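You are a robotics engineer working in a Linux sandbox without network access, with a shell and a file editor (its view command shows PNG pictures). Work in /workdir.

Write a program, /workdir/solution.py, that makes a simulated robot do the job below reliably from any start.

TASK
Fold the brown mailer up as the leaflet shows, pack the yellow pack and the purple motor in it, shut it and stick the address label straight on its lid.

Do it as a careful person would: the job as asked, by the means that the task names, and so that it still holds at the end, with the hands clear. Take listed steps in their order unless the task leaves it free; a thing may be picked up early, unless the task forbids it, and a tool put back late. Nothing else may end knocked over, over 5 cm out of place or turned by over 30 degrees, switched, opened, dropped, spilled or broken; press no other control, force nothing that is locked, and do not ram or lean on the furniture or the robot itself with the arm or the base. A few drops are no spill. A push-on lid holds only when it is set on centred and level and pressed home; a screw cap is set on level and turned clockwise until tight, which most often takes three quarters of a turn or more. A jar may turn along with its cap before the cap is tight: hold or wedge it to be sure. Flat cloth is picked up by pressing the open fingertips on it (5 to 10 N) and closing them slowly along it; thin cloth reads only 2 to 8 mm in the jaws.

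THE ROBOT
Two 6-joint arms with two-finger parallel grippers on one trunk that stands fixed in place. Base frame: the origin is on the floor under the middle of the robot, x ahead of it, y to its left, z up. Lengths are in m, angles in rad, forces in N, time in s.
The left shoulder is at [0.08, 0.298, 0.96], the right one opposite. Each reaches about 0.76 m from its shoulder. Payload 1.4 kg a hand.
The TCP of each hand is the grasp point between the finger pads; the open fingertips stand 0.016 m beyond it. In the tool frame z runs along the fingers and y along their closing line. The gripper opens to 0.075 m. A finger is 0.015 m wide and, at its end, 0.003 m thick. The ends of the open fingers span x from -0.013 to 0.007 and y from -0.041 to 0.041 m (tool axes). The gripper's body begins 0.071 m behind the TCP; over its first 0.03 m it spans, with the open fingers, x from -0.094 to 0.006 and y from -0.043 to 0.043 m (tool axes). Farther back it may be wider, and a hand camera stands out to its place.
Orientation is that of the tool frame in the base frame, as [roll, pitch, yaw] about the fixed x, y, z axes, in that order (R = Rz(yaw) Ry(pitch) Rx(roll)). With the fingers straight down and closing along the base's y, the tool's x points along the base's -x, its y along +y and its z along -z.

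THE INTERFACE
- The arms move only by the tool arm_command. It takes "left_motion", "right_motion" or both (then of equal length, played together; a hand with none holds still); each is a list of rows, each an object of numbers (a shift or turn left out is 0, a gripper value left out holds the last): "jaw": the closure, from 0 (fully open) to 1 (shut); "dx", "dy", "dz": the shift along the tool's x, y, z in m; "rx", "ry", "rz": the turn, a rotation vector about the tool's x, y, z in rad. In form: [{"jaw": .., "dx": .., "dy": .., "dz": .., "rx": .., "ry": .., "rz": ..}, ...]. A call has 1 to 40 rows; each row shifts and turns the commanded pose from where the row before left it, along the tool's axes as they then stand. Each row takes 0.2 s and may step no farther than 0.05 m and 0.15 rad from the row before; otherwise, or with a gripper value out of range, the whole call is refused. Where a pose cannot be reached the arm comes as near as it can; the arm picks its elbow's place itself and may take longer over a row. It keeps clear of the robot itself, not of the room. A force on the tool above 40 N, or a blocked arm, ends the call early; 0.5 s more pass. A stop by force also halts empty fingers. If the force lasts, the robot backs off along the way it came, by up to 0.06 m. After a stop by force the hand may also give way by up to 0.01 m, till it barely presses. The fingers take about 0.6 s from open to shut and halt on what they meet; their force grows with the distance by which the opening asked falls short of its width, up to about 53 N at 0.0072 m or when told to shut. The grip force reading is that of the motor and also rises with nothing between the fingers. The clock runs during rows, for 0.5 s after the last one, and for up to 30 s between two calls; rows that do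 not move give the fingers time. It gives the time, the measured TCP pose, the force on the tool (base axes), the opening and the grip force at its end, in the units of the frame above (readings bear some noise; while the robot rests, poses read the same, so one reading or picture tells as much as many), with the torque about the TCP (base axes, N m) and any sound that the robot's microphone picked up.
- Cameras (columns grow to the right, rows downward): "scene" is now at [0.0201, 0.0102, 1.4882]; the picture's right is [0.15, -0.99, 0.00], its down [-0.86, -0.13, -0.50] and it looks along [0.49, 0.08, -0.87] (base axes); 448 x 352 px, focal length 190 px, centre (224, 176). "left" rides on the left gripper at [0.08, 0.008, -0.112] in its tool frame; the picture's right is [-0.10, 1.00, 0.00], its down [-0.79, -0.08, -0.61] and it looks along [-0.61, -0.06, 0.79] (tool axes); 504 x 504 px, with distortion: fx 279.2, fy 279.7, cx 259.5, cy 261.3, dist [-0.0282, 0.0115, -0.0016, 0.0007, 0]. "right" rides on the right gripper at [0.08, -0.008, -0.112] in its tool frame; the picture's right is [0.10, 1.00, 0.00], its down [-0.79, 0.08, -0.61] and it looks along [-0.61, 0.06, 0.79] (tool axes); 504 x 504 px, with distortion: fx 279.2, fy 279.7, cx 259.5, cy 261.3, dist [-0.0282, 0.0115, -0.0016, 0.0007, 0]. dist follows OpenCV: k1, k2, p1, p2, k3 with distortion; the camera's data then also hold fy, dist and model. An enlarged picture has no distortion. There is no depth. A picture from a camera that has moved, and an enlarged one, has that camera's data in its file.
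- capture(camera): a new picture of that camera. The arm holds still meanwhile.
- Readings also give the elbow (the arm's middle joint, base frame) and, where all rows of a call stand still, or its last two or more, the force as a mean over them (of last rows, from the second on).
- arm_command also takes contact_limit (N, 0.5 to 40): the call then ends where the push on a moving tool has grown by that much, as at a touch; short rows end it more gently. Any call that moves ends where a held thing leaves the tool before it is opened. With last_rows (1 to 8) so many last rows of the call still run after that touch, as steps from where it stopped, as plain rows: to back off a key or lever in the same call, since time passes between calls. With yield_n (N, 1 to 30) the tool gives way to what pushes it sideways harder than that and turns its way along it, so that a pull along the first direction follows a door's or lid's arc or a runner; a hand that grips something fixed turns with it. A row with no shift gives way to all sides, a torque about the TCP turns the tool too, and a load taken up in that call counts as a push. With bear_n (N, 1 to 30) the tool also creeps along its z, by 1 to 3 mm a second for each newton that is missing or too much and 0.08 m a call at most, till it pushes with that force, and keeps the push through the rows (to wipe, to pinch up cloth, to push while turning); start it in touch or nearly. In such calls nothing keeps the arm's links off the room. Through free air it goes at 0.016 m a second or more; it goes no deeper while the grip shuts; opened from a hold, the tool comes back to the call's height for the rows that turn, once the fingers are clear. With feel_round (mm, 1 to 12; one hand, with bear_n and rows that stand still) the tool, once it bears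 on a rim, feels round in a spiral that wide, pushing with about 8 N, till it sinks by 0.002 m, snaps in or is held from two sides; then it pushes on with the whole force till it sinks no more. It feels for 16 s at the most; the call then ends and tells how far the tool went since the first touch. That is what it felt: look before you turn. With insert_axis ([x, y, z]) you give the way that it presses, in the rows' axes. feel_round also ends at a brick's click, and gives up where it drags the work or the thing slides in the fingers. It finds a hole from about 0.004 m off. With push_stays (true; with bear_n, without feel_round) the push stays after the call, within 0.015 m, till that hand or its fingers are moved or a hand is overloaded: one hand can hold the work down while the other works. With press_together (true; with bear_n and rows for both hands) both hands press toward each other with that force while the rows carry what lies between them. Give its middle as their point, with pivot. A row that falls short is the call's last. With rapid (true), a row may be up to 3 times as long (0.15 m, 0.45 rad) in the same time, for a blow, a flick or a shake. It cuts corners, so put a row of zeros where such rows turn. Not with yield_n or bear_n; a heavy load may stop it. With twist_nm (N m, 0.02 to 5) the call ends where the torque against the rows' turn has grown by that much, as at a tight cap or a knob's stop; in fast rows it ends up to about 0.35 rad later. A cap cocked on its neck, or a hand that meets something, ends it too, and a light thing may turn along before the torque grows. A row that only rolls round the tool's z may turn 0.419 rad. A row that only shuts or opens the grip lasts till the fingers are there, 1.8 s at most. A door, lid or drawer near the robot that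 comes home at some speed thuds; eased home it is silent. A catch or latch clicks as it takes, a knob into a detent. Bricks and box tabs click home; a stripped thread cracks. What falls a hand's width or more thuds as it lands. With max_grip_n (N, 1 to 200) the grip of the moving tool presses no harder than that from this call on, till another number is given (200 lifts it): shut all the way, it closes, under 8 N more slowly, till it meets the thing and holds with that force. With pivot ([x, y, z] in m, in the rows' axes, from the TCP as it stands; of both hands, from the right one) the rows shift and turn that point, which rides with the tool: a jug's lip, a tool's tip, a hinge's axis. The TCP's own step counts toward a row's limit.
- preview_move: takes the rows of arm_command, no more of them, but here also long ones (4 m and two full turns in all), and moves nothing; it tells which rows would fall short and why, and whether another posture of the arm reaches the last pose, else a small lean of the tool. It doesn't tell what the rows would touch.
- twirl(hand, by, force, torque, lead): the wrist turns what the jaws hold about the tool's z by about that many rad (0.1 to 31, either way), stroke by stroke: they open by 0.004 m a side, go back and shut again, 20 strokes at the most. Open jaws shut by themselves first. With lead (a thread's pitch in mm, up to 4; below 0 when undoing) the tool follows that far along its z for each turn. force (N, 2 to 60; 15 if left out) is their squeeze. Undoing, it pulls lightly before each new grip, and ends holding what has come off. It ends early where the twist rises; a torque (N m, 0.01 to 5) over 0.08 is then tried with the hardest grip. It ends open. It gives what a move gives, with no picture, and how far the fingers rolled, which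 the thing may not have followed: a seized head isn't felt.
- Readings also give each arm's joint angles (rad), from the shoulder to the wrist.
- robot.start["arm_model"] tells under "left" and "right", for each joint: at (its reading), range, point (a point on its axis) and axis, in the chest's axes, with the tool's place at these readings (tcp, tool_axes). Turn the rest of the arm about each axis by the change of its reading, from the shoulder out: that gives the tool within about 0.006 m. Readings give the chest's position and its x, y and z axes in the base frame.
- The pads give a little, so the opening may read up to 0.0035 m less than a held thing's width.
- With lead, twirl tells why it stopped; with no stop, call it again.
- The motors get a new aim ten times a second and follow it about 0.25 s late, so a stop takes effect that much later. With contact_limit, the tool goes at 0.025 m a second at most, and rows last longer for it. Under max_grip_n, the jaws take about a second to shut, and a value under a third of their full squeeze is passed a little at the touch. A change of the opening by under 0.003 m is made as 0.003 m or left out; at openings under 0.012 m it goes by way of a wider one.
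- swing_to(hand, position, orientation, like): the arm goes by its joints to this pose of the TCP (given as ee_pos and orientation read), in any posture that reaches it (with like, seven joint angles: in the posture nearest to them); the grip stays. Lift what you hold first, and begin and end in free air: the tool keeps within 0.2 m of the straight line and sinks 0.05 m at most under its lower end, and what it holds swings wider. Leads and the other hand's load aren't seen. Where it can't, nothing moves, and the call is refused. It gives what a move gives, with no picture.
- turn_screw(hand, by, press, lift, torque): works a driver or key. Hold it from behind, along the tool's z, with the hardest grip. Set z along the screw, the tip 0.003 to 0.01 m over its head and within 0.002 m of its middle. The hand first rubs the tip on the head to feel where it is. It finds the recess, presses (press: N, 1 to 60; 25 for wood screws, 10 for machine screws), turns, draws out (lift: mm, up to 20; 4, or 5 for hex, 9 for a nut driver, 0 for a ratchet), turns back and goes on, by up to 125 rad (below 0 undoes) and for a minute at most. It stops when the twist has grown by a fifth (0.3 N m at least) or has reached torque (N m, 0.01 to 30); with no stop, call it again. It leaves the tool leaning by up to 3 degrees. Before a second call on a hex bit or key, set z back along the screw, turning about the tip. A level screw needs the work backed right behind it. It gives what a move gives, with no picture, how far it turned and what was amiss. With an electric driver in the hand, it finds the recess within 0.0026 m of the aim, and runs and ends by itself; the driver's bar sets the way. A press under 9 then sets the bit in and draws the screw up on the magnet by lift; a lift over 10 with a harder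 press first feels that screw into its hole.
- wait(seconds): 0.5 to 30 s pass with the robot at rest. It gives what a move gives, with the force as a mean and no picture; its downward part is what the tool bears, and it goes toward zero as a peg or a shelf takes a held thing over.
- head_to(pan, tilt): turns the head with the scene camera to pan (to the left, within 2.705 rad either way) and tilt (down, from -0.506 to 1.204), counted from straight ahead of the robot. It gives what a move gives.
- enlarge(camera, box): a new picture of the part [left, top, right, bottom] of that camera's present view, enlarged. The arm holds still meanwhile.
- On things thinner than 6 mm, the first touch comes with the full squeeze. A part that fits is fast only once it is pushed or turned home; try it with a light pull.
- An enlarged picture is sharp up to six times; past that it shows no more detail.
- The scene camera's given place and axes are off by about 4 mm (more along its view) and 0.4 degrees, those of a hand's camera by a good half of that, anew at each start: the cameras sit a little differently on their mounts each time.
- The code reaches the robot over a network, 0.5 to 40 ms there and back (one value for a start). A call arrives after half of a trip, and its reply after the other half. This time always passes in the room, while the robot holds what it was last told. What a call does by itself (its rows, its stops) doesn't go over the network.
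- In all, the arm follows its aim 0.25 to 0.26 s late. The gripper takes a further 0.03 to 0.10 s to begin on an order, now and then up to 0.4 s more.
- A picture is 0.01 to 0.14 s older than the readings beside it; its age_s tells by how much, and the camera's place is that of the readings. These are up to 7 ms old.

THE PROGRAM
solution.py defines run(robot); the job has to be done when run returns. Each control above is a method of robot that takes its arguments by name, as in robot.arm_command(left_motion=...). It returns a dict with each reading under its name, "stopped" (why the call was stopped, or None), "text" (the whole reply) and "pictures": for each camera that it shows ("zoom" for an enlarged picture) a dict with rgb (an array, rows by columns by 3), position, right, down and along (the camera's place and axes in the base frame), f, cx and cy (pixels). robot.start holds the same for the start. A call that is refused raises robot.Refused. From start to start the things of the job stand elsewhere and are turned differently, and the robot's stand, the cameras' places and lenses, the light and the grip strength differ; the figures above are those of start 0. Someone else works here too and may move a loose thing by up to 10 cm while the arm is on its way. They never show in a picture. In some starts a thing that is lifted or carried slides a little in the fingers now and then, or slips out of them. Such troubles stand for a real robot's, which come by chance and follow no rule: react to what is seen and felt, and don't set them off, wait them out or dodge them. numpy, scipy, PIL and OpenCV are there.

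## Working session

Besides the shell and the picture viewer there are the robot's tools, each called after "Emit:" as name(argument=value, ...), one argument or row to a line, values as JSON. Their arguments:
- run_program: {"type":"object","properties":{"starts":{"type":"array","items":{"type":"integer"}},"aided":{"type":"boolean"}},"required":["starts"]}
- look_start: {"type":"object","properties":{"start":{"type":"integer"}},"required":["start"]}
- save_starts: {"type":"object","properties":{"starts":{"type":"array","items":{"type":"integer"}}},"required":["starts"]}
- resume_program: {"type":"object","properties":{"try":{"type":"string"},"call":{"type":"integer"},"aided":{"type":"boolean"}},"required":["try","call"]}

Start 0 reads:
t: 0.0
left_ee_pos: [0.3694, 0.2643, 0.9649]
left_orientation: [-3.136, 0.007, -3.14]
left_wrist_force: [0.0, 0.3, -0.5]
left_moment: [-0.03, 0.01, 0.02]
left_opening: 0.075
left_grip_force: 0.0
left_joint angles: [0.099, 0.312, 0.0, 1.522, 1.3, 1.567, 0.101]
left_elbow: [0.161, 0.29, 1.2111]
right_ee_pos: [0.2713, -0.0197, 0.9654]
right_orientation: [3.136, -0.003, -3.138]
right_wrist_force: [-0.3, 0.0, 0.2]
right_moment: [-0.01, 0.0, 0.0]
right_opening: 0.075
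right_grip_force: 0.0
right_joint angles: [0.829, 0.417, 0.0, 1.379, 1.346, 1.566, 0.827]
right_elbow: [0.1461, -0.2062, 1.2009]
chest position: [-0.0, -0.0001, 0.9601]
chest axes: [[1.0, 0.0004, 0.0], [-0.0004, 1.0, 0.0], [0.0, 0.0, 1.0]]
head pan, tilt: [0.154, 1.052]
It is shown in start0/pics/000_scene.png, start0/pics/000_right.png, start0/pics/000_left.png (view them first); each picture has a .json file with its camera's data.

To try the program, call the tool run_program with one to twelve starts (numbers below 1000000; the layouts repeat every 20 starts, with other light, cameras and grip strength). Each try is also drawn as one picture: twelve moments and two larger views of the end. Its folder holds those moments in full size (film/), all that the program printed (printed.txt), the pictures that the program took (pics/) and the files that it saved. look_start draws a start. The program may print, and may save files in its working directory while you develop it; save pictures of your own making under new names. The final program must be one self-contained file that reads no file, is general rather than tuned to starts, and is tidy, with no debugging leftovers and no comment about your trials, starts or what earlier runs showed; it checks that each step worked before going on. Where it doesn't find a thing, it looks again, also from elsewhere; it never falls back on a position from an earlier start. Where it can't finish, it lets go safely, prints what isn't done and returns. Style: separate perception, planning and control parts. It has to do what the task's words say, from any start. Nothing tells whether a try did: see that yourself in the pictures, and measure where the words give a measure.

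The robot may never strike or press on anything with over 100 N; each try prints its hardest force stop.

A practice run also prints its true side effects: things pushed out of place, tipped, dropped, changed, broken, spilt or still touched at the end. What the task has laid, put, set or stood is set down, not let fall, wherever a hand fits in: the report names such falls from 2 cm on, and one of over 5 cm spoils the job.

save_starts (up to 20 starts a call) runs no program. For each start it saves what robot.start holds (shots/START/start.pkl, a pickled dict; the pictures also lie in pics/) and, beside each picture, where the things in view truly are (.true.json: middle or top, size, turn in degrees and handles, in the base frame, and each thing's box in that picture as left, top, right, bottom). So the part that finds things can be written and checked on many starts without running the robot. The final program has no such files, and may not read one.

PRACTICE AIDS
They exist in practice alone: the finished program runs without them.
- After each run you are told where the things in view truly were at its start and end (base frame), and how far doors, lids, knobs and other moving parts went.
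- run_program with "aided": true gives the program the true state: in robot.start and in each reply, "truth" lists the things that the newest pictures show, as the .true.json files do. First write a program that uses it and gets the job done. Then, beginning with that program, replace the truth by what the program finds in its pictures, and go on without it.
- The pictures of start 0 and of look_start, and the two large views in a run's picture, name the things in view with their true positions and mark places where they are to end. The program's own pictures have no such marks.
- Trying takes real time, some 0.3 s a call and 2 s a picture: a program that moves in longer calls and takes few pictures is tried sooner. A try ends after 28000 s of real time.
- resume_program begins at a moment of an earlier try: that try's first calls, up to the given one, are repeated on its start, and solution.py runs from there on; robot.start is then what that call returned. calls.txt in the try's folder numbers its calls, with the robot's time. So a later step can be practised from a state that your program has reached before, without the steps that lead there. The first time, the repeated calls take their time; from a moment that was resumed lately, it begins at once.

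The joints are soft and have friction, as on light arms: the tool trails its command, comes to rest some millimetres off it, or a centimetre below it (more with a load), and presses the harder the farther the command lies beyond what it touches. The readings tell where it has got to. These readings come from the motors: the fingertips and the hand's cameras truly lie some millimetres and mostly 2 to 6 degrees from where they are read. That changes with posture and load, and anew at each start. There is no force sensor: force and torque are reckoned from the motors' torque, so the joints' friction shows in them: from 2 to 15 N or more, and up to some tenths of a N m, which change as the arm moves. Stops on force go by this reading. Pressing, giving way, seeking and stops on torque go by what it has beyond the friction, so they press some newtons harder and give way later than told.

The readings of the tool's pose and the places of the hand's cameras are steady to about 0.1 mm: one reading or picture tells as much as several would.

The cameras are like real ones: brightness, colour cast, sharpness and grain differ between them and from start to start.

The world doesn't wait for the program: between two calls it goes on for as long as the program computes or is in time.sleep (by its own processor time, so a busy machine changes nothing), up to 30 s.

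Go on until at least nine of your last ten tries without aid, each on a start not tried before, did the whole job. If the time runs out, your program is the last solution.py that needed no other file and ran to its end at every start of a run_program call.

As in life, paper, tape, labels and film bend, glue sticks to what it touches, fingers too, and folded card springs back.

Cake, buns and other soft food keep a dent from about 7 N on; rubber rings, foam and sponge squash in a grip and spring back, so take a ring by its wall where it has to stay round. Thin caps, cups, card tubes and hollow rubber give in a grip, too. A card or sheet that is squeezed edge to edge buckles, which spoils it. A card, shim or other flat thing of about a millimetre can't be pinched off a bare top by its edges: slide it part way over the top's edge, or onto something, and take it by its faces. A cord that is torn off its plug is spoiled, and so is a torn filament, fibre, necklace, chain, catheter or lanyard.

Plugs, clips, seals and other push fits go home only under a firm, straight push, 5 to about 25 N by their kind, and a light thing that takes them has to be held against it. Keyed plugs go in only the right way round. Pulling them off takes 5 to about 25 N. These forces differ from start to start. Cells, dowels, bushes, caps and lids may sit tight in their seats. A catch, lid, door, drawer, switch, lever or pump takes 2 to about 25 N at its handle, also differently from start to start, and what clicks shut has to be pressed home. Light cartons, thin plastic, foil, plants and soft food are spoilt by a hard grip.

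```bash
cd /workdir; ls -laR . | head -50; cat start0/pics/*.json; nproc; free -g; python3 -V
```

```text
.:
total 16
drwxr-xr-x  4 agent agent 4096 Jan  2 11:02 .
drwxr-xr-x 22 root  root  4096 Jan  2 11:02 ..
drwxr-xr-x  2 agent agent 4096 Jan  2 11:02 pics
drwxr-xr-x  3 agent agent 4096 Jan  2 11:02 start0

./pics:
total 8
drwxr-xr-x 2 agent agent 4096 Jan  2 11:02 .
drwxr-xr-x 4 agent agent 4096 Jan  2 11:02 ..

./start0:
total 12
drwxr-xr-x 3 agent agent 4096 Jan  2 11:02 .
drwxr-xr-x 4 agent agent 4096 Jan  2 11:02 ..
drwxr-xr-x 2 agent agent 4096 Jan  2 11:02 pics

./start0/pics:
total 1016
drwxr-xr-x 2 agent agent   4096 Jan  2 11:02 .
drwxr-xr-x 3 agent agent   4096 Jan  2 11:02 ..
-rw-r--r-- 1 agent agent    278 Jan  1  1970 000_left.json
-rw-r--r-- 1 agent agent 367253 Jan  1  1970 000_left.png
-rw-r--r-- 1 agent agent    275 Jan  1  1970 000_right.json
-rw-r--r-- 1 agent agent 381372 Jan  1  1970 000_right.png
-rw-r--r-- 1 agent agent    197 Jan  1  1970 000_scene.json
-rw-r--r-- 1 agent agent 263950 Jan  1  1970 000_scene.png
{"position": [0.2878, 0.2726, 1.0768], "right": [0.0962, 0.9953, -0.0036], "down": [0.7828, -0.0735, 0.618], "along": [0.6149, -0.0622, -0.7862], "f": 279.2, "cx": 259.5, "cy": 261.3, "fy": 279.7, "dist": [-0.0282, 0.0115, -0.0016, 0.0007, 0], "model": "radial", "age_s": 0.046}{"position": [0.193, -0.0285, 1.0777], "right": [-0.0995, 0.995, 0.0052], "down": [0.7892, 0.0757, 0.6093], "along": [0.606, 0.0648, -0.7929], "f": 279.2, "cx": 259.5, "cy": 261.3, "fy": 279.7, "dist": [-0.0282, 0.0115, -0.0016, 0.0007, 0], "model": "radial", "age_s": 0.038}{"position": [0.0201, 0.0102, 1.4882], "right": [0.1536, -0.9881, 0.0], "down": [-0.8585, -0.1334, -0.4952], "along": [0.4893, 0.076, -0.8688], "f": 190.5, "cx": 224.0, "cy": 176.0, "age_s": 0.021}2
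               total        used        free      shared  buff/cache   available
Mem:               3           0           3           0           0           3
Swap:              0           0           0
Python 3.13.15
```

View /workdir/start0/pics/000_scene.png

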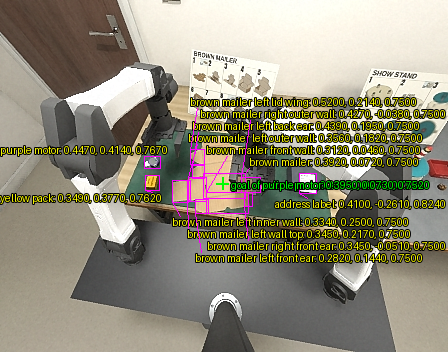

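View /workdir/start0/pics/000_right.png

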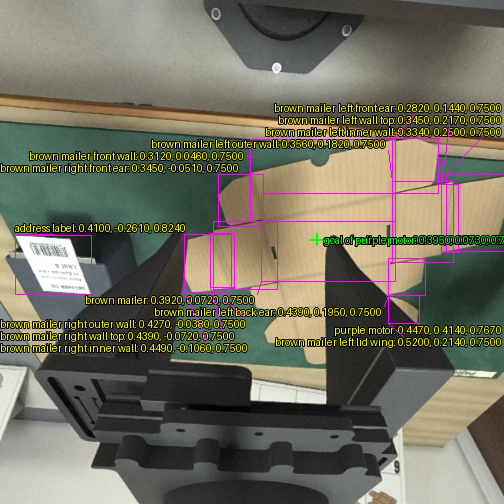

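View /workdir/start0/pics/000_left.png

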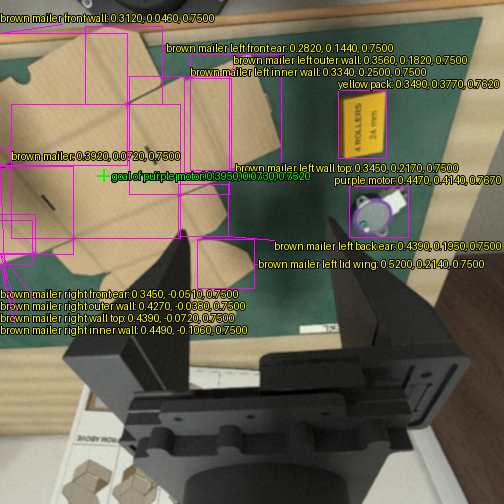

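Emit:
save_starts(
  starts=[0,1,2,3,4,5,6,7,8,9,10,11,12,13,14,15,16,17,18,19],
)

```text
shots/0: start.pkl, pics/000_scene.true.json, pics/000_right.true.json, pics/000_left.true.json
shots/1: start.pkl, pics/000_scene.true.json, pics/000_right.true.json, pics/000_left.true.json
shots/2: start.pkl, pics/000_scene.true.json, pics/000_right.true.json, pics/000_left.true.json
shots/3: start.pkl, pics/000_scene.true.json, pics/000_right.true.json, pics/000_left.true.json
shots/4: start.pkl, pics/000_scene.true.json, pics/000_right.true.json, pics/000_left.true.json
shots/5: start.pkl, pics/000_scene.true.json, pics/000_right.true.json, pics/000_left.true.json
shots/6: start.pkl, pics/000_scene.true.json, pics/000_right.true.json, pics/000_left.true.json
shots/7: start.pkl, pics/000_scene.true.json, pics/000_right.true.json, pics/000_left.true.json
shots/8: start.pkl, pics/000_scene.true.json, pics/000_right.true.json, pics/000_left.true.json
shots/9: start.pkl, pics/000_scene.true.json, pics/000_right.true.json, pics/000_left.true.json
shots/10: start.pkl, pics/000_scene.true.json, pics/000_right.true.json, pics/000_left.true.json
shots/11: start.pkl, pics/000_scene.true.json, pics/000_right.true.json, pics/000_left.true.json
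shots/12: start.pkl, pics/000_scene.true.json, pics/000_right.true.json, pics/000_left.true.json
shots/13: start.pkl, pics/000_scene.true.json, pics/000_right.true.json, pics/000_left.true.json
shots/14: start.pkl, pics/000_scene.true.json, pics/000_right.true.json, pics/000_left.true.json
shots/15: start.pkl, pics/000_scene.true.json, pics/000_right.true.json, pics/000_left.true.json
shots/16: start.pkl, pics/000_scene.true.json, pics/000_right.true.json, pics/000_left.true.json
shots/17: start.pkl, pics/000_scene.true.json, pics/000_right.true.json, pics/000_left.true.json
shots/18: start.pkl, pics/000_scene.true.json, pics/000_right.true.json, pics/000_left.true.json
shots/19: start.pkl, pics/000_scene.true.json, pics/000_right.true.json, pics/000_left.true.json
```

```bash
cd /workdir; ls shots/0/pics; cat shots/0/pics/000_scene.true.json; echo; python3 -c "
import pickle
s=pickle.load(open('shots/0/start.pkl','rb'))
for k,v in s.items():
    if k=='pictures':
        for c,p in v.items(): print(c,{a:(b if a!='rgb' else b.shape) for a,b in p.items()})
    else: print(k,repr(v))
"; pip list 2>/dev/null
```

```text
000_left.json
000_left.png
000_left.true.json
000_right.json
000_right.png
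000_right.true.json
000_scene.json
000_scene.png
000_scene.true.json
{"time_s": 0.0, "things": [{"name": "brown mailer", "centre": [0.392, 0.072, 0.75], "size": [0.166, 0.103, 0.003], "yaw": -72.0, "tilt": 0, "foot_top_z": [0.749, 0.752], "box": [203, 173, 245, 198]}, {"name": "yellow pack", "centre": [0.349, 0.377, 0.762], "size": [0.056, 0.04, 0.026], "yaw": -173.0, "tilt": 0, "foot_top_z": [0.749, 0.775], "box": [145, 175, 159, 190]}, {"name": "brown mailer inside", "top": [0.395, 0.073, 0.752], "size": [0.122, 0.076], "yaw": -72.0}, {"name": "purple motor", "centre": [0.447, 0.414, 0.767], "size": [0.072, 0.066, 0.036], "yaw": 127.0, "tilt": 0, "foot_top_z": [0.749, 0.785], "box": [144, 156, 160, 168]}, {"name": "address label", "centre": [0.41, -0.261, 0.824], "size": [0.06, 0.08, 0.0], "yaw": -90.0, "tilt": 0, "foot_top_z": [0.823, 0.825], "box": [299, 173, 316, 193]}, {"name": "brown mailer left inner wall", "centre": [0.334, 0.25, 0.75], "handles": [[0.327, 0.273, 0.75]], "moves": "turns", "axis": [0.95, 0.31, 0.0], "pivot": [0.344, 0.22, 0.75], "now": -0.0, "shut_open": [90.0, 0.0], "box": [172, 180, 188, 202]}, {"name": "brown mailer left wall top", "centre": [0.345, 0.217, 0.75], "moves": "turns", "axis": [0.95, 0.31, 0.0], "pivot": [0.346, 0.213, 0.75], "now": -0.0, "shut_open": [90.0, 0.0], "box": [187, 180, 190, 200]}, {"name": "brown mailer right front ear", "centre": [0.345, -0.051, 0.75], "handles": [[0.354, -0.066, 0.75]], "moves": "turns", "axis": [-0.95, -0.31, 0.0], "pivot": [0.336, -0.03, 0.75], "now": -0.0, "shut_open": [90.0, 0.0], "box": [244, 192, 252, 206]}, {"name": "brown mailer front wall", "centre": [0.312, 0.046, 0.75], "moves": "turns", "axis": [-0.31, 0.95, 0.0], "pivot": [0.343, 0.056, 0.75], "now": 0.0, "shut_open": [90.0, 0.0], "box":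 [206, 192, 248, 213]}, {"name": "brown mailer left outer wall", "centre": [0.356, 0.182, 0.75], "moves": "turns", "axis": [0.95, 0.31, 0.0], "pivot": [0.366, 0.151, 0.75], "now": -0.0, "shut_open": [90.0, 0.0], "box": [188, 177, 206, 201]}, {"name": "brown mailer left back ear", "centre": [0.439, 0.195, 0.75], "handles": [[0.43, 0.21, 0.75]], "moves": "turns", "axis": [0.95, 0.31, 0.0], "pivot": [0.448, 0.174, 0.75], "now": 0.0, "shut_open": [90.0, 0.0], "box": [192, 165, 204, 178]}, {"name": "brown mailer left front ear", "centre": [0.282, 0.144, 0.75], "handles": [[0.28, 0.161, 0.75]], "moves": "turns", "axis": [0.95, 0.31, 0.0], "pivot": [0.286, 0.122, 0.75], "now": -0.0, "shut_open": [90.0, 0.0], "box": [195, 199, 208, 213]}, {"name": "brown mailer right outer wall", "centre": [0.427, -0.038, 0.75], "moves": "turns", "axis": [-0.95, -0.31, 0.0], "pivot": [0.417, -0.007, 0.75], "now": 0.0, "shut_open": [90.0, 0.0], "box": [241, 177, 260, 192]}, {"name": "brown mailer left lid wing", "centre": [0.52, 0.214, 0.75], "handles": [[0.522, 0.24, 0.75]], "moves": "turns", "axis": [0.95, 0.31, 0.0], "pivot": [0.526, 0.191, 0.75], "now": 0.0, "shut_open": [90.0, 0.0], "box": [190, 149, 204, 164]}, {"name": "brown mailer right wall top", "centre": [0.439, -0.072, 0.75], "moves": "turns", "axis": [-0.95, -0.31, 0.0], "pivot": [0.437, -0.069, 0.75], "now": -0.0, "shut_open": [90.0, 0.0]}, {"name": "brown mailer right inner wall", "centre": [0.449, -0.106, 0.75], "handles": [[0.457, -0.129, 0.75]], "moves": "turns", "axis": [-0.95, -0.31, 0.0], "pivot": [0.44, -0.075, 0.75], "now": -0.0, "shut_open": [90.0, 0.0]}]}
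stopped None
text 't: 0.0\nleft_ee_pos: [0.3694, 0.2643, 0.9649]\nleft_orientation: [-3.136, 0.007, -3.14]\nleft_wrist_force: [0.0, 0.3, -0.5]\nleft_moment: [-0.03, 0.01, 0.02]\nleft_opening: 0.075\nleft_grip_force: 0.0\nleft_joint angles: [0.099, 0.312, 0.0, 1.522, 1.3, 1.567, 0.101]\nleft_elbow: [0.161, 0.29, 1.2111]\nright_ee_pos: [0.2713, -0.0197, 0.9654]\nright_orientation: [3.136, -0.003, -3.138]\nright_wrist_force: [-0.3, 0.0, 0.2]\nright_moment: [-0.01, 0.0, 0.0]\nright_opening: 0.075\nright_grip_force: 0.0\nright_joint angles: [0.829, 0.417, 0.0, 1.379, 1.346, 1.566, 0.827]\nright_elbow: [0.1461, -0.2062, 1.2009]\nchest position: [-0.0, -0.0001, 0.9601]\nchest axes: [[1.0, 0.0004, 0.0], [-0.0004, 1.0, 0.0], [0.0, 0.0, 1.0]]\nhead pan, tilt: [0.154, 1.052]'
t 0.0
left_ee_pos [0.3694, 0.2643, 0.9649]
left_orientation [-3.136, 0.007, -3.14]
left_wrist_force [0.0, 0.3, -0.5]
left_moment [-0.03, 0.01, 0.02]
left_opening 0.075
left_grip_force 0.0
left_joint angles [0.099, 0.312, 0.0, 1.522, 1.3, 1.567, 0.101]
left_elbow [0.161, 0.29, 1.2111]
right_ee_pos [0.2713, -0.0197, 0.9654]
right_orientation [3.136, -0.003, -3.138]
right_wrist_force [-0.3, 0.0, 0.2]
right_moment [-0.01, 0.0, 0.0]
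right_opening 0.075
right_grip_force 0.0
right_joint angles [0.829, 0.417, 0.0, 1.379, 1.346, 1.566, 0.827]
right_elbow [0.1461, -0.2062, 1.2009]
chest position [-0.0, -0.0001, 0.9601]
chest axes [[1.0, 0.0004, 0.0], [-0.0004, 1.0, 0.0], [0.0, 0.0, 1.0]]
head pan, tilt [0.154, 1.052]
scene {'position': array([0.0201, 0.0102, 1.4882]), 'right': array([ 0.1536, -0.9881,  0.    ]), 'down': array([-0.8585, -0.1334, -0.4952]), 'along': array([ 0.4893,  0.076 , -0.8688]), 'f': 190.5, 'cx': 224.0, 'cy': 176.0, 'age_s': 0.021, 'rgb': (352, 448, 3)}
right {'position': array([ 0.193 , -0.0285,  1.0777]), 'right': array([-0.0995,  0.995 ,  0.0052]), 'down': array([0.7892, 0.0757, 0.6093]), 'along': array([ 0.606 ,  0.0648, -0.7929]), 'f': 279.2, 'cx': 259.5, 'cy': 261.3, 'fy': 279.7, 'dist': array([-0.0282,  0.0115, -0.0016,  0.0007,  0.    ]), 'model': 'radial', 'age_s': 0.038, 'rgb': (504, 504, 3)}
left {'position': array([0.2878, 0.2726, 1.0768]), 'right': array([ 0.0962,  0.9953, -0.0036]), 'down': array([ 0.7828, -0.0735,  0.618 ]), 'along': array([ 0.6149, -0.0622, -0.7862]), 'f': 279.2, 'cx': 259.5, 'cy': 261.3, 'fy': 279.7, 'dist': array([-0.0282,  0.0115, -0.0016,  0.0007,  0.    ]), 'model': 'radial', 'age_s': 0.046, 'rgb': (504, 504, 3)}
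arm_model {'left': {'at': [0.09879, 0.31294, 0.0, 1.5214, 1.29975, 1.56661, 0.10071], 'range': [[-2.58309, 3.01942], [-1.53589, 2.05949], [0.0, 0.0], [0.03491, 3.05433], [-1.53589, 1.53589], [0.03491, 3.10669], [-2.05949, 2.05949]], 'point': [[0.06, 0.3, -0.0409], [0.0799, 0.298, 0.0], [0.0799, 0.298, 0.0], [0.1608, 0.29, 0.2512], [0.4117, 0.2651, 0.2453], [0.4516, 0.2612, 0.1716], [0.4125, 0.2649, 0.136]], 'axis': [[0.0, 0.0, -1.0], [0.0986, 0.9951, 0.0], [0.0, 0.0, 0.0], [0.0986, 0.9951, 0.0], [0.0986, 0.9951, 0.0], [0.9951, -0.0986, 0.0075], [-0.007, 0.005, 1.0]], 'slides': [False, False, False, False, False, False, False], 'tcp': [0.3694, 0.2642, 0.0047], 'tool_axes': [[-1.0, -0.0019, -0.007], [-0.0018, 1.0, -0.005], [0.007, -0.005, -1.0]]}, 'right': {'at': [0.82938, 0.41661, 0.0, 1.37846, 1.34565, 1.56504, 0.82676], 'range': [[-2.58309, 3.01942], [-1.53589, 2.05949], [0.0, 0.0], [0.03491, 3.05433], [-1.53589, 1.53589], [0.03491, 3.10669], [-2.05949, 2.05949]], 'point': [[0.06, -0.3, -0.0409], [0.0735, -0.2852, 0.0], [0.0735, -0.2852, 0.0], [0.1456, -0.2064, 0.2414], [0.3159, -0.0204, 0.2454], [0.3427, 0.0087, 0.1715], [0.3159, -0.0202, 0.1361]], 'axis': [[0.0, 0.0, 1.0], [-0.7375, 0.6753, 0.0], [0.0, 0.0, 0.0], [-0.7375, 0.6753, 0.0], [-0.7375, 0.6753, 0.0], [-0.6753, -0.7376, -0.0008], [-0.0037, 0.0045, -1.0]], 'slides': [False, False, False, False, False, False, False], 'tcp': [0.2714, -0.0198, 0.0053], 'tool_axes': [[-1.0, -0.0027, 0.0037], [-0.0027, 1.0, 0.0045], [-0.0037, 0.0045, -1.0]]}}
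```

```bash
cd /workdir; mkdir -p v; python3 -c "
from PIL import Image
ims=[Image.open(f'shots/{i}/pics/000_scene.png').crop((84,30,384,260)).resize((480,368),Image.LANCZOS) for i in range(20)]
for k in range(2):
    W=Image.new('RGB',(480*4,368*3))
    for j,im in enumerate(ims[k*12:(k+1)*12]): W.paste(im,((j%4)*480,(j//4)*368))
    W.save(f'v/m{k}.png')
"
```

```text
(no output)
```

View /workdir/v/m0.png

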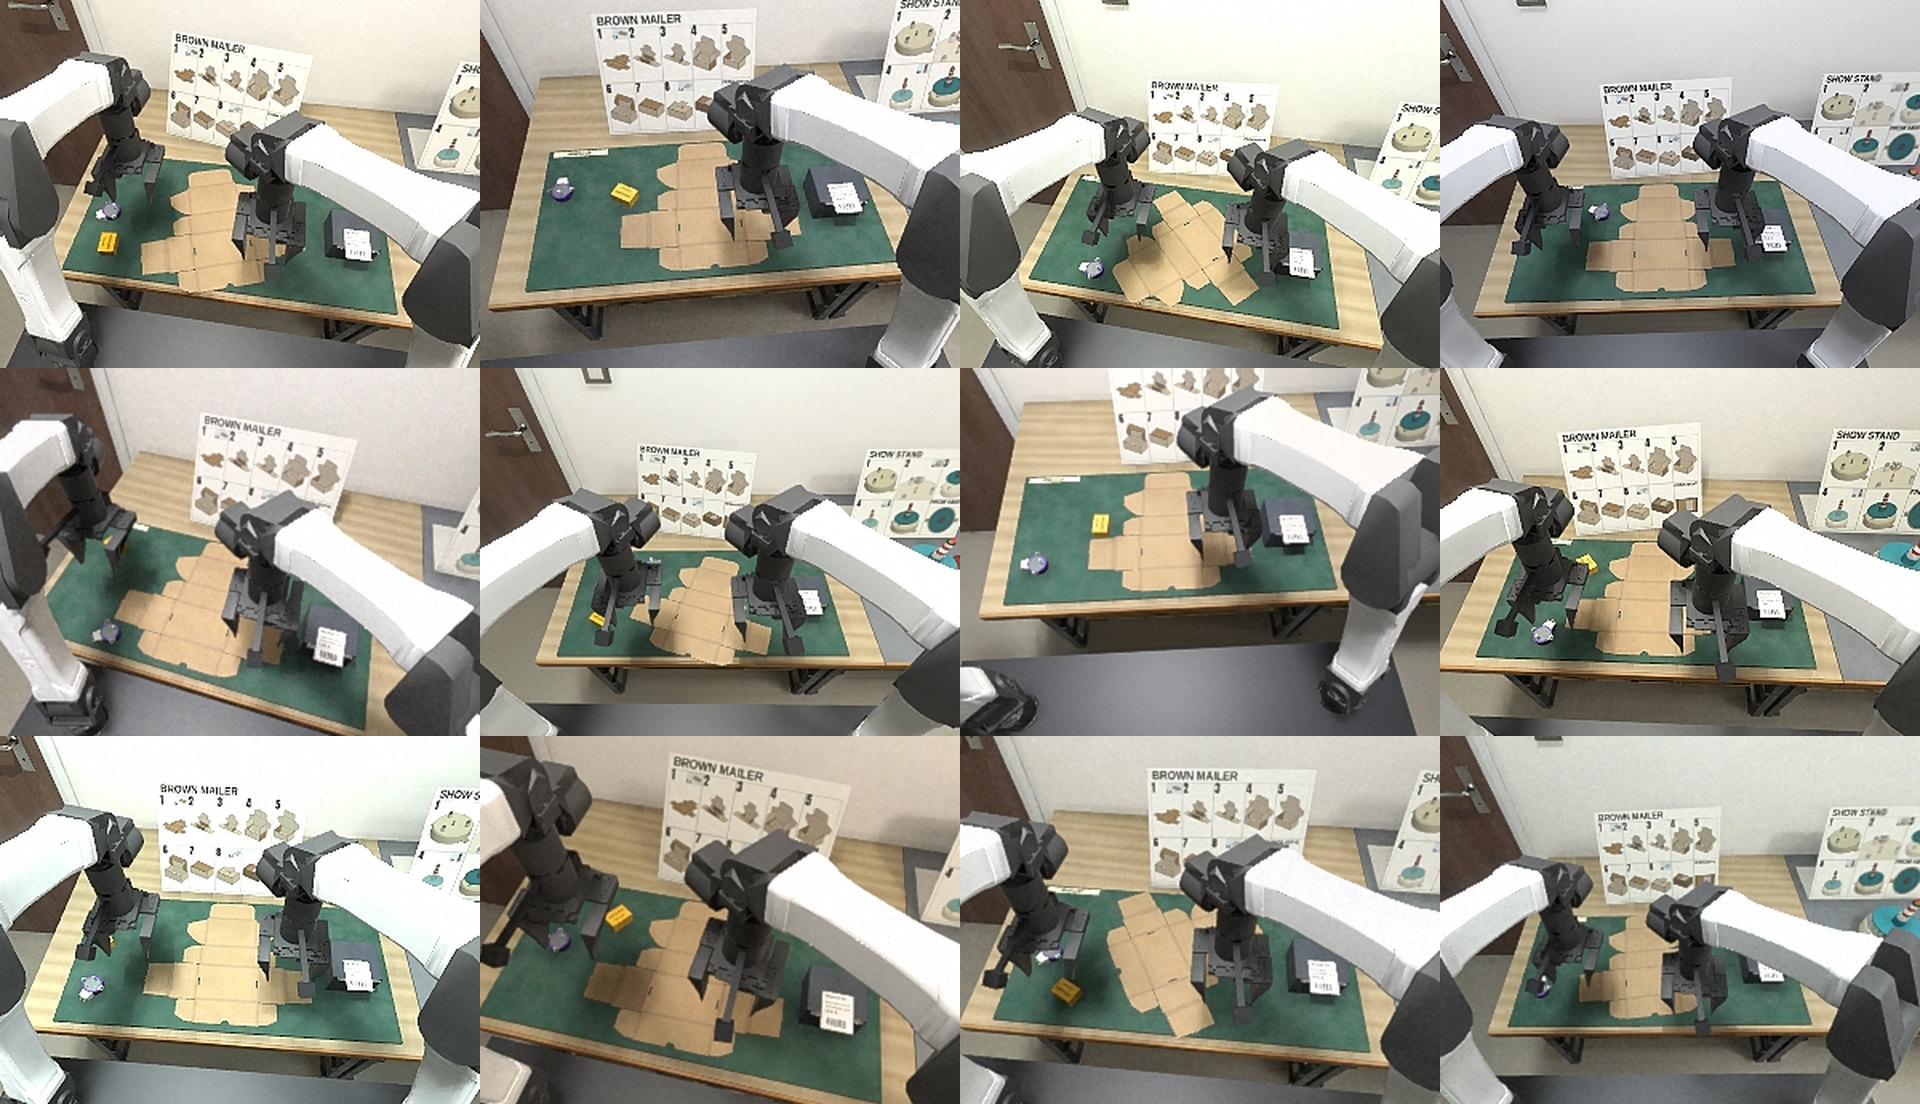

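View /workdir/v/m1.png

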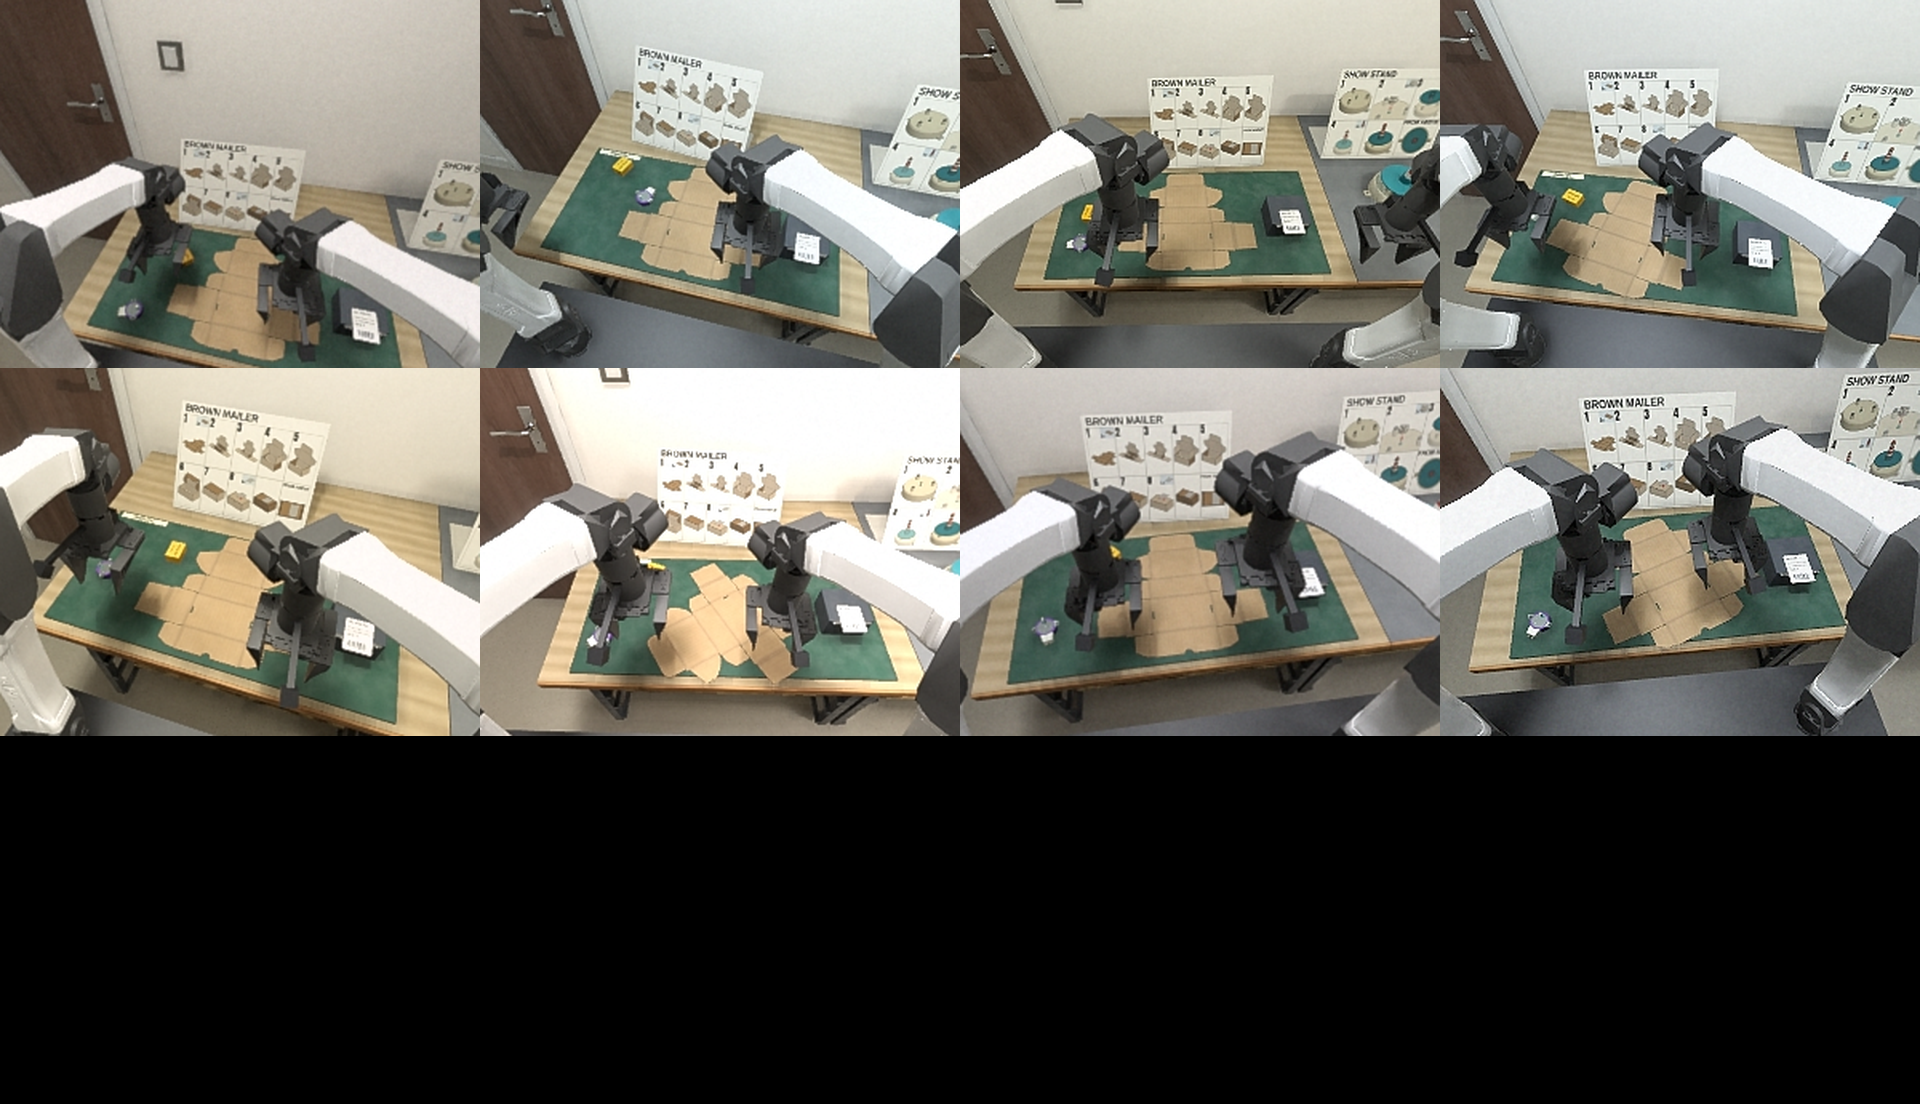

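```bash
cd /workdir; python3 -c "
import json,pickle,numpy as np
for i in range(20):
    T={}
    for c in ['scene','left','right']:
        for t in json.load(open(f'shots/{i}/pics/000_{c}.true.json'))['things']: T[t['name']]=t
    s=pickle.load(open(f'shots/{i}/start.pkl','rb'))
    print(i,[(n[:9],T[n]['centre'],T[n]['yaw'],T[n]['size']) for n in ['brown mailer','yellow pack','purple motor','address label'] if n in T])
    print('    ',s['chest position'],s['left_ee_pos'],s['right_ee_pos'],s['head pan, tilt'],s['pictures']['scene']['position'],s['pictures']['scene']['f'],s['pictures']['left']['f'],s['arm_model']['left']['point'][0])
names=set()
for i in range(20):
    for c in ['scene','left','right']:
        for t in json.load(open(f'shots/{i}/pics/000_{c}.true.json'))['things']: names.add(t['name'])
print(names)
"
```

```text
0 [('brown mai', [0.392, 0.072, 0.75], -72.0, [0.166, 0.103, 0.003]), ('yellow pa', [0.349, 0.377, 0.762], -173.0, [0.056, 0.04, 0.026]), ('purple mo', [0.447, 0.414, 0.767], 127.0, [0.072, 0.066, 0.036]), ('address l', [0.41, -0.261, 0.824], -90.0, [0.06, 0.08, 0.0])]
     [-0.0, -0.0001, 0.9601] [0.3694, 0.2643, 0.9649] [0.2713, -0.0197, 0.9654] [0.154, 1.052] [0.0201 0.0102 1.4882] 190.5 279.2 [0.06, 0.3, -0.0409]
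1 [('brown mai', [0.465, -0.06, 0.75], -90.0, [0.166, 0.103, 0.003]), ('yellow pa', [0.567, 0.15, 0.762], 59.0, [0.056, 0.04, 0.026]), ('purple mo', [0.603, 0.314, 0.767], 2.0, [0.072, 0.066, 0.036]), ('address l', [0.468, -0.375, 0.824], -90.0, [0.06, 0.08, 0.0])]
     [-0.0, -0.0001, 0.9599] [0.2678, 0.4586, 0.9646] [0.3132, -0.1162, 0.9654] [-0.087, 1.045] [ 0.0211 -0.0059  1.4886] 217.2 279.2 [0.06, 0.3, -0.0409]
2 [('brown mai', [0.483, 0.034, 0.75], 43.0, [0.166, 0.103, 0.003]), ('yellow pa', [0.574, 0.303, 0.762], -67.0, [0.056, 0.04, 0.026]), ('purple mo', [0.33, 0.331, 0.767], 87.0, [0.072, 0.066, 0.036]), ('address l', [0.416, -0.242, 0.824], -90.0, [0.06, 0.08, 0.0])]
     [0.0001, -0.0001, 0.96] [0.3379, 0.2043, 0.9652] [0.3202, -0.0874, 0.9649] [0.169, 0.99] [0.024  0.012  1.4924] 176.8 279.2 [0.06, 0.3, -0.0409]
3 [('brown mai', [0.415, -0.01, 0.75], -90.0, [0.166, 0.103, 0.003]), ('yellow pa', [0.58, 0.354, 0.762], -41.0, [0.056, 0.04, 0.026]), ('purple mo', [0.569, 0.187, 0.767], 68.0, [0.072, 0.066, 0.036]), ('address l', [0.418, -0.325, 0.824], -90.0, [0.06, 0.08, 0.0])]
     [-0.0001, 0.0001, 0.96] [0.3342, 0.2103, 0.9658] [0.3024, -0.1398, 0.9942] [-0.028, 1.012] [ 0.0235 -0.0019  1.491 ] 174.2 279.2 [0.06, 0.3, -0.0409]
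4 [('brown mai', [0.358, 0.193, 0.75], -90.0, [0.166, 0.103, 0.003]), ('yellow pa', [0.531, 0.51, 0.762], 68.0, [0.056, 0.04, 0.026]), ('purple mo', [0.263, 0.405, 0.767], 130.0, [0.072, 0.066, 0.036]), ('address l', [0.358, -0.122, 0.824], -90.0, [0.06, 0.08, 0.0])]
     [0.0001, 0.0, 0.9599] [0.3362, 0.3976, 0.9653] [0.2697, 0.0395, 0.9643] [0.291, 1.04] [0.0189 0.0195 1.489 ] 199.7 279.2 [0.06, 0.3, -0.0409]
5 [('brown mai', [0.429, 0.019, 0.75], -107.0, [0.166, 0.103, 0.003]), ('yellow pa', [0.436, 0.324, 0.762], 61.0, [0.056, 0.04, 0.026]), ('purple mo', [0.647, 0.181, 0.767], -150.0, [0.072, 0.066, 0.036]), ('address l', [0.461, -0.305, 0.824], -90.0, [0.06, 0.08, 0.0])]
     [0.0, 0.0001, 0.96] [0.2949, 0.1563, 1.0034] [0.2521, -0.1042, 1.0211] [0.014, 0.986] [2.5200e-02 1.1000e-03 1.4927e+00] 168.1 279.2 [0.06, 0.3, -0.0409]
6 [('brown mai', [0.463, 0.009, 0.75], -90.0, [0.166, 0.103, 0.003]), ('yellow pa', [0.546, 0.196, 0.762], 177.0, [0.056, 0.04, 0.026]), ('purple mo', [0.432, 0.369, 0.767], 90.0, [0.072, 0.066, 0.036]), ('address l', [0.467, -0.306, 0.824], -90.0, [0.06, 0.08, 0.0])]
     [-0.0, -0.0001, 0.96] [0.2448, 0.4832, 1.0267] [0.3211, -0.0918, 0.9654] [-0.056, 1.187] [ 0.0112 -0.0032  1.4797] 194.6 279.2 [0.06, 0.3, -0.0409]
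7 [('brown mai', [0.466, 0.07, 0.75], -90.0, [0.166, 0.103, 0.003]), ('yellow pa', [0.629, 0.262, 0.762], 38.0, [0.056, 0.04, 0.026]), ('purple mo', [0.402, 0.332, 0.767], -21.0, [0.072, 0.066, 0.036]), ('address l', [0.469, -0.245, 0.824], -90.0, [0.06, 0.08, 0.0])]
     [0.0001, 0.0, 0.9601] [0.3196, 0.2333, 0.9653] [0.2667, -0.0594, 0.9881] [0.042, 0.983] [0.0253 0.003  1.4929] 197.1 279.2 [0.06, 0.3, -0.0409]
8 [('brown mai', [0.413, 0.027, 0.75], -89.0, [0.166, 0.103, 0.003]), ('yellow pa', [0.518, 0.387, 0.762], -144.0, [0.056, 0.04, 0.026]), ('purple mo', [0.363, 0.379, 0.767], 159.0, [0.072, 0.066, 0.036]), ('address l', [0.42, -0.287, 0.824], -89.0, [0.06, 0.08, 0.0])]
     [0.0, -0.0, 0.9602] [0.355, 0.2269, 0.9653] [0.3205, -0.0925, 0.965] [0.075, 1.037] [0.0217 0.0051 1.4892] 197.8 279.2 [0.06, 0.3, -0.0409]
9 [('brown mai', [0.363, 0.134, 0.75], -89.0, [0.166, 0.103, 0.003]), ('yellow pa', [0.534, 0.344, 0.762], -34.0, [0.056, 0.04, 0.026]), ('purple mo', [0.433, 0.469, 0.767], 104.0, [0.072, 0.066, 0.036]), ('address l', [0.368, -0.181, 0.824], -89.0, [0.06, 0.08, 0.0])]
     [-0.0, -0.0, 0.96] [0.2779, 0.2787, 1.0293] [0.2707, 0.012, 0.9885] [0.227, 1.037] [0.0202 0.0153 1.4891] 231.3 279.2 [0.06, 0.3, -0.0409]
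10 [('brown mai', [0.478, 0.103, 0.75], -151.0, [0.166, 0.103, 0.003]), ('yellow pa', [0.351, 0.312, 0.762], 62.0, [0.056, 0.04, 0.026]), ('purple mo', [0.451, 0.385, 0.767], 142.0, [0.072, 0.066, 0.036]), ('address l', [0.412, -0.273, 0.824], -90.0, [0.06, 0.08, 0.0])]
     [0.0001, 0.0, 0.96] [0.2941, 0.2645, 0.9653] [0.2695, -0.0405, 0.9655] [0.098, 1.042] [0.0212 0.0066 1.4888] 212.1 279.2 [0.06, 0.3, -0.0409]
11 [('brown mai', [0.462, 0.04, 0.75], -84.0, [0.166, 0.103, 0.003]), ('yellow pa', [0.586, 0.347, 0.762], -10.0, [0.056, 0.04, 0.026]), ('purple mo', [0.441, 0.371, 0.767], 5.0, [0.072, 0.066, 0.036]), ('address l', [0.456, -0.301, 0.824], -90.0, [0.06, 0.08, 0.0])]
     [-0.0, 0.0001, 0.96] [0.3407, 0.2016, 0.9649] [0.2676, -0.0538, 0.9653] [-0.014, 0.997] [ 2.450e-02 -1.000e-03  1.492e+00] 174.8 279.2 [0.06, 0.3, -0.0409]
12 [('brown mai', [0.357, 0.029, 0.75], -91.0, [0.166, 0.103, 0.003]), ('yellow pa', [0.504, 0.251, 0.762], -137.0, [0.056, 0.04, 0.026]), ('purple mo', [0.288, 0.35, 0.767], 112.0, [0.072, 0.066, 0.036]), ('address l', [0.355, -0.286, 0.824], -91.0, [0.06, 0.08, 0.0])]
     [0.0001, 0.0002, 0.9601] [0.3206, 0.2293, 0.965] [0.2639, -0.0674, 0.9651] [0.206, 0.88] [0.0298 0.0158 1.5006] 167.2 279.2 [0.06, 0.3, -0.0409]
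13 [('brown mai', [0.415, 0.14, 0.75], -90.0, [0.166, 0.103, 0.003]), ('yellow pa', [0.622, 0.441, 0.762], 162.0, [0.056, 0.04, 0.026]), ('purple mo', [0.524, 0.321, 0.767], -22.0, [0.072, 0.066, 0.036]), ('address l', [0.418, -0.175, 0.824], -90.0, [0.06, 0.08, 0.0])]
     [0.0002, 0.0001, 0.9599] [0.1959, 0.5231, 0.9659] [0.2726, -0.0087, 0.9648] [0.234, 1.044] [0.0196 0.0157 1.4886] 176.9 279.2 [0.06, 0.3, -0.0409]
14 [('brown mai', [0.462, -0.015, 0.75], -90.0, [0.166, 0.103, 0.003]), ('yellow pa', [0.548, 0.306, 0.762], 172.0, [0.056, 0.04, 0.026]), ('purple mo', [0.434, 0.329, 0.767], 100.0, [0.072, 0.066, 0.036]), ('address l', [0.468, -0.33, 0.824], -90.0, [0.06, 0.08, 0.0])]
     [0.0001, -0.0, 0.96] [0.2515, 0.1042, 1.0217] [0.2742, -0.443, 0.9619] [-0.01, 1.018] [ 2.3300e-02 -7.0000e-04  1.4904e+00] 168.4 279.2 [0.06, 0.3, -0.0409]
15 [('brown mai', [0.359, 0.187, 0.75], -104.0, [0.166, 0.103, 0.003]), ('yellow pa', [0.532, 0.365, 0.762], -111.0, [0.056, 0.04, 0.026]), ('purple mo', [0.467, 0.465, 0.767], 154.0, [0.072, 0.066, 0.036]), ('address l', [0.365, -0.217, 0.824], -90.0, [0.06, 0.08, 0.0])]
     [-0.0, -0.0, 0.9601] [0.2544, 0.3379, 0.9651] [0.2705, -0.0156, 0.9861] [0.115, 1.054] [0.0204 0.0076 1.4881] 169.6 279.2 [0.06, 0.3, -0.0409]
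16 [('brown mai', [0.463, 0.169, 0.75], -91.0, [0.166, 0.103, 0.003]), ('yellow pa', [0.624, 0.355, 0.762], -179.0, [0.056, 0.04, 0.026]), ('purple mo', [0.509, 0.501, 0.767], -86.0, [0.072, 0.066, 0.036]), ('address l', [0.463, -0.146, 0.824], -91.0, [0.06, 0.08, 0.0])]
     [-0.0001, -0.0001, 0.96] [0.3382, 0.3754, 0.9652] [0.2717, -0.0033, 0.9645] [0.307, 0.965] [0.0231 0.0219 1.4941] 216.8 279.2 [0.06, 0.3, -0.0409]
17 [('brown mai', [0.519, -0.087, 0.75], 32.0, [0.166, 0.103, 0.003]), ('yellow pa', [0.679, 0.183, 0.762], -111.0, [0.056, 0.04, 0.026]), ('purple mo', [0.427, 0.308, 0.767], 130.0, [0.072, 0.066, 0.036]), ('address l', [0.468, -0.375, 0.824], -90.0, [0.06, 0.08, 0.0])]
     [0.0001, 0.0001, 0.9602] [0.3007, 0.1466, 1.0226] [0.3082, -0.1252, 0.9656] [0.017, 0.949] [2.7500e-02 1.2000e-03 1.4954e+00] 187.1 279.2 [0.06, 0.3, -0.0409]
18 [('brown mai', [0.456, -0.061, 0.75], -90.0, [0.166, 0.103, 0.003]), ('yellow pa', [0.659, 0.127, 0.762], 132.0, [0.056, 0.04, 0.026]), ('purple mo', [0.438, 0.283, 0.767], -167.0, [0.072, 0.066, 0.036]), ('address l', [0.461, -0.376, 0.824], -90.0, [0.06, 0.08, 0.0])]
     [-0.0002, 0.0001, 0.9599] [0.3212, 0.0897, 0.9661] [0.2887, -0.1668, 1.024] [-0.127, 1.009] [ 0.0232 -0.0088  1.491 ] 205.3 279.2 [0.06, 0.3, -0.0409]
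19 [('brown mai', [0.402, -0.1, 0.75], -69.0, [0.166, 0.103, 0.003]), ('yellow pa', [0.479, 0.215, 0.762], 52.0, [0.056, 0.04, 0.026]), ('purple mo', [0.346, 0.281, 0.767], 150.0, [0.072, 0.066, 0.036]), ('address l', [0.414, -0.394, 0.824], -89.0, [0.06, 0.08, 0.0])]
     [-0.0001, -0.0003, 0.9599] [0.2614, 0.0828, 0.9989] [0.2997, -0.1477, 0.987] [-0.099, 1.103] [ 0.0172 -0.0064  1.4849] 191.3 279.2 [0.06, 0.3, -0.0409]
{'brown mailer tuck flap', 'brown mailer right wall top', 'brown mailer right inner wall', 'brown mailer right back ear', 'brown mailer left back ear', 'purple motor', 'brown mailer', 'brown mailer right outer wall', 'label feeder', 'brown mailer left front ear', 'brown mailer left wall top', 'parcel board', 'yellow pack', 'brown mailer front wall', 'brown mailer right front ear', 'brown mailer back wall', 'brown mailer left inner wall', 'brown mailer right lid wing', 'brown mailer lid', 'brown mailer inside', 'brown mailer left lid wing', 'brown mailer left outer wall', 'address label'}
```

```bash
cd /workdir; cat > solution.py <<'EOF'
import numpy as np, pickle
from PIL import Image
from scipy.spatial.transform import Rotation as Ro
def run(robot):
    s=robot.start
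    print([m for m in dir(robot)])
    r=robot.swing_to(hand='right',position=[0.25,-0.45,1.05],orientation=[3.14159,0,3.14159])
    print(r['text'])
    r=robot.swing_to(hand='left',position=[0.25,0.55,1.05],orientation=[3.14159,0,3.14159])
    print(r['text'])
    r=robot.head_to(pan=0.1,tilt=0.8)
    print(r['text'], r['pictures'].keys())
    r=robot.capture(camera='scene')
    print(r['text'])
    p=r['pictures']['scene']
    def proj(P):
        d=np.array(P)-p['position']
        return p['cx']+p['f']*d@p['right']/(d@p['along']),p['cy']+p['f']*d@p['down']/(d@p['along'])
    print(r.get('truth'))
    for P,w in [([0.75,0.1,0.87],60),([0.75,0.2,0.92],22),([0.75,0.0,0.92],22),([0.75,0.2,0.82],22),([0.75,0.0,0.82],22),([0.43,0.07,0.75],65),([0.41,-0.26,0.8],28),([0.4,0.39,0.76],28)]:
        u,v=proj(P)
        r=robot.enlarge(camera='scene',box=[int(u-w),int(v-w),int(u+w),int(v+w)])
        print(r['text'], r['pictures']['zoom']['rgb'].shape)
EOF
```

```text
(no output)
```

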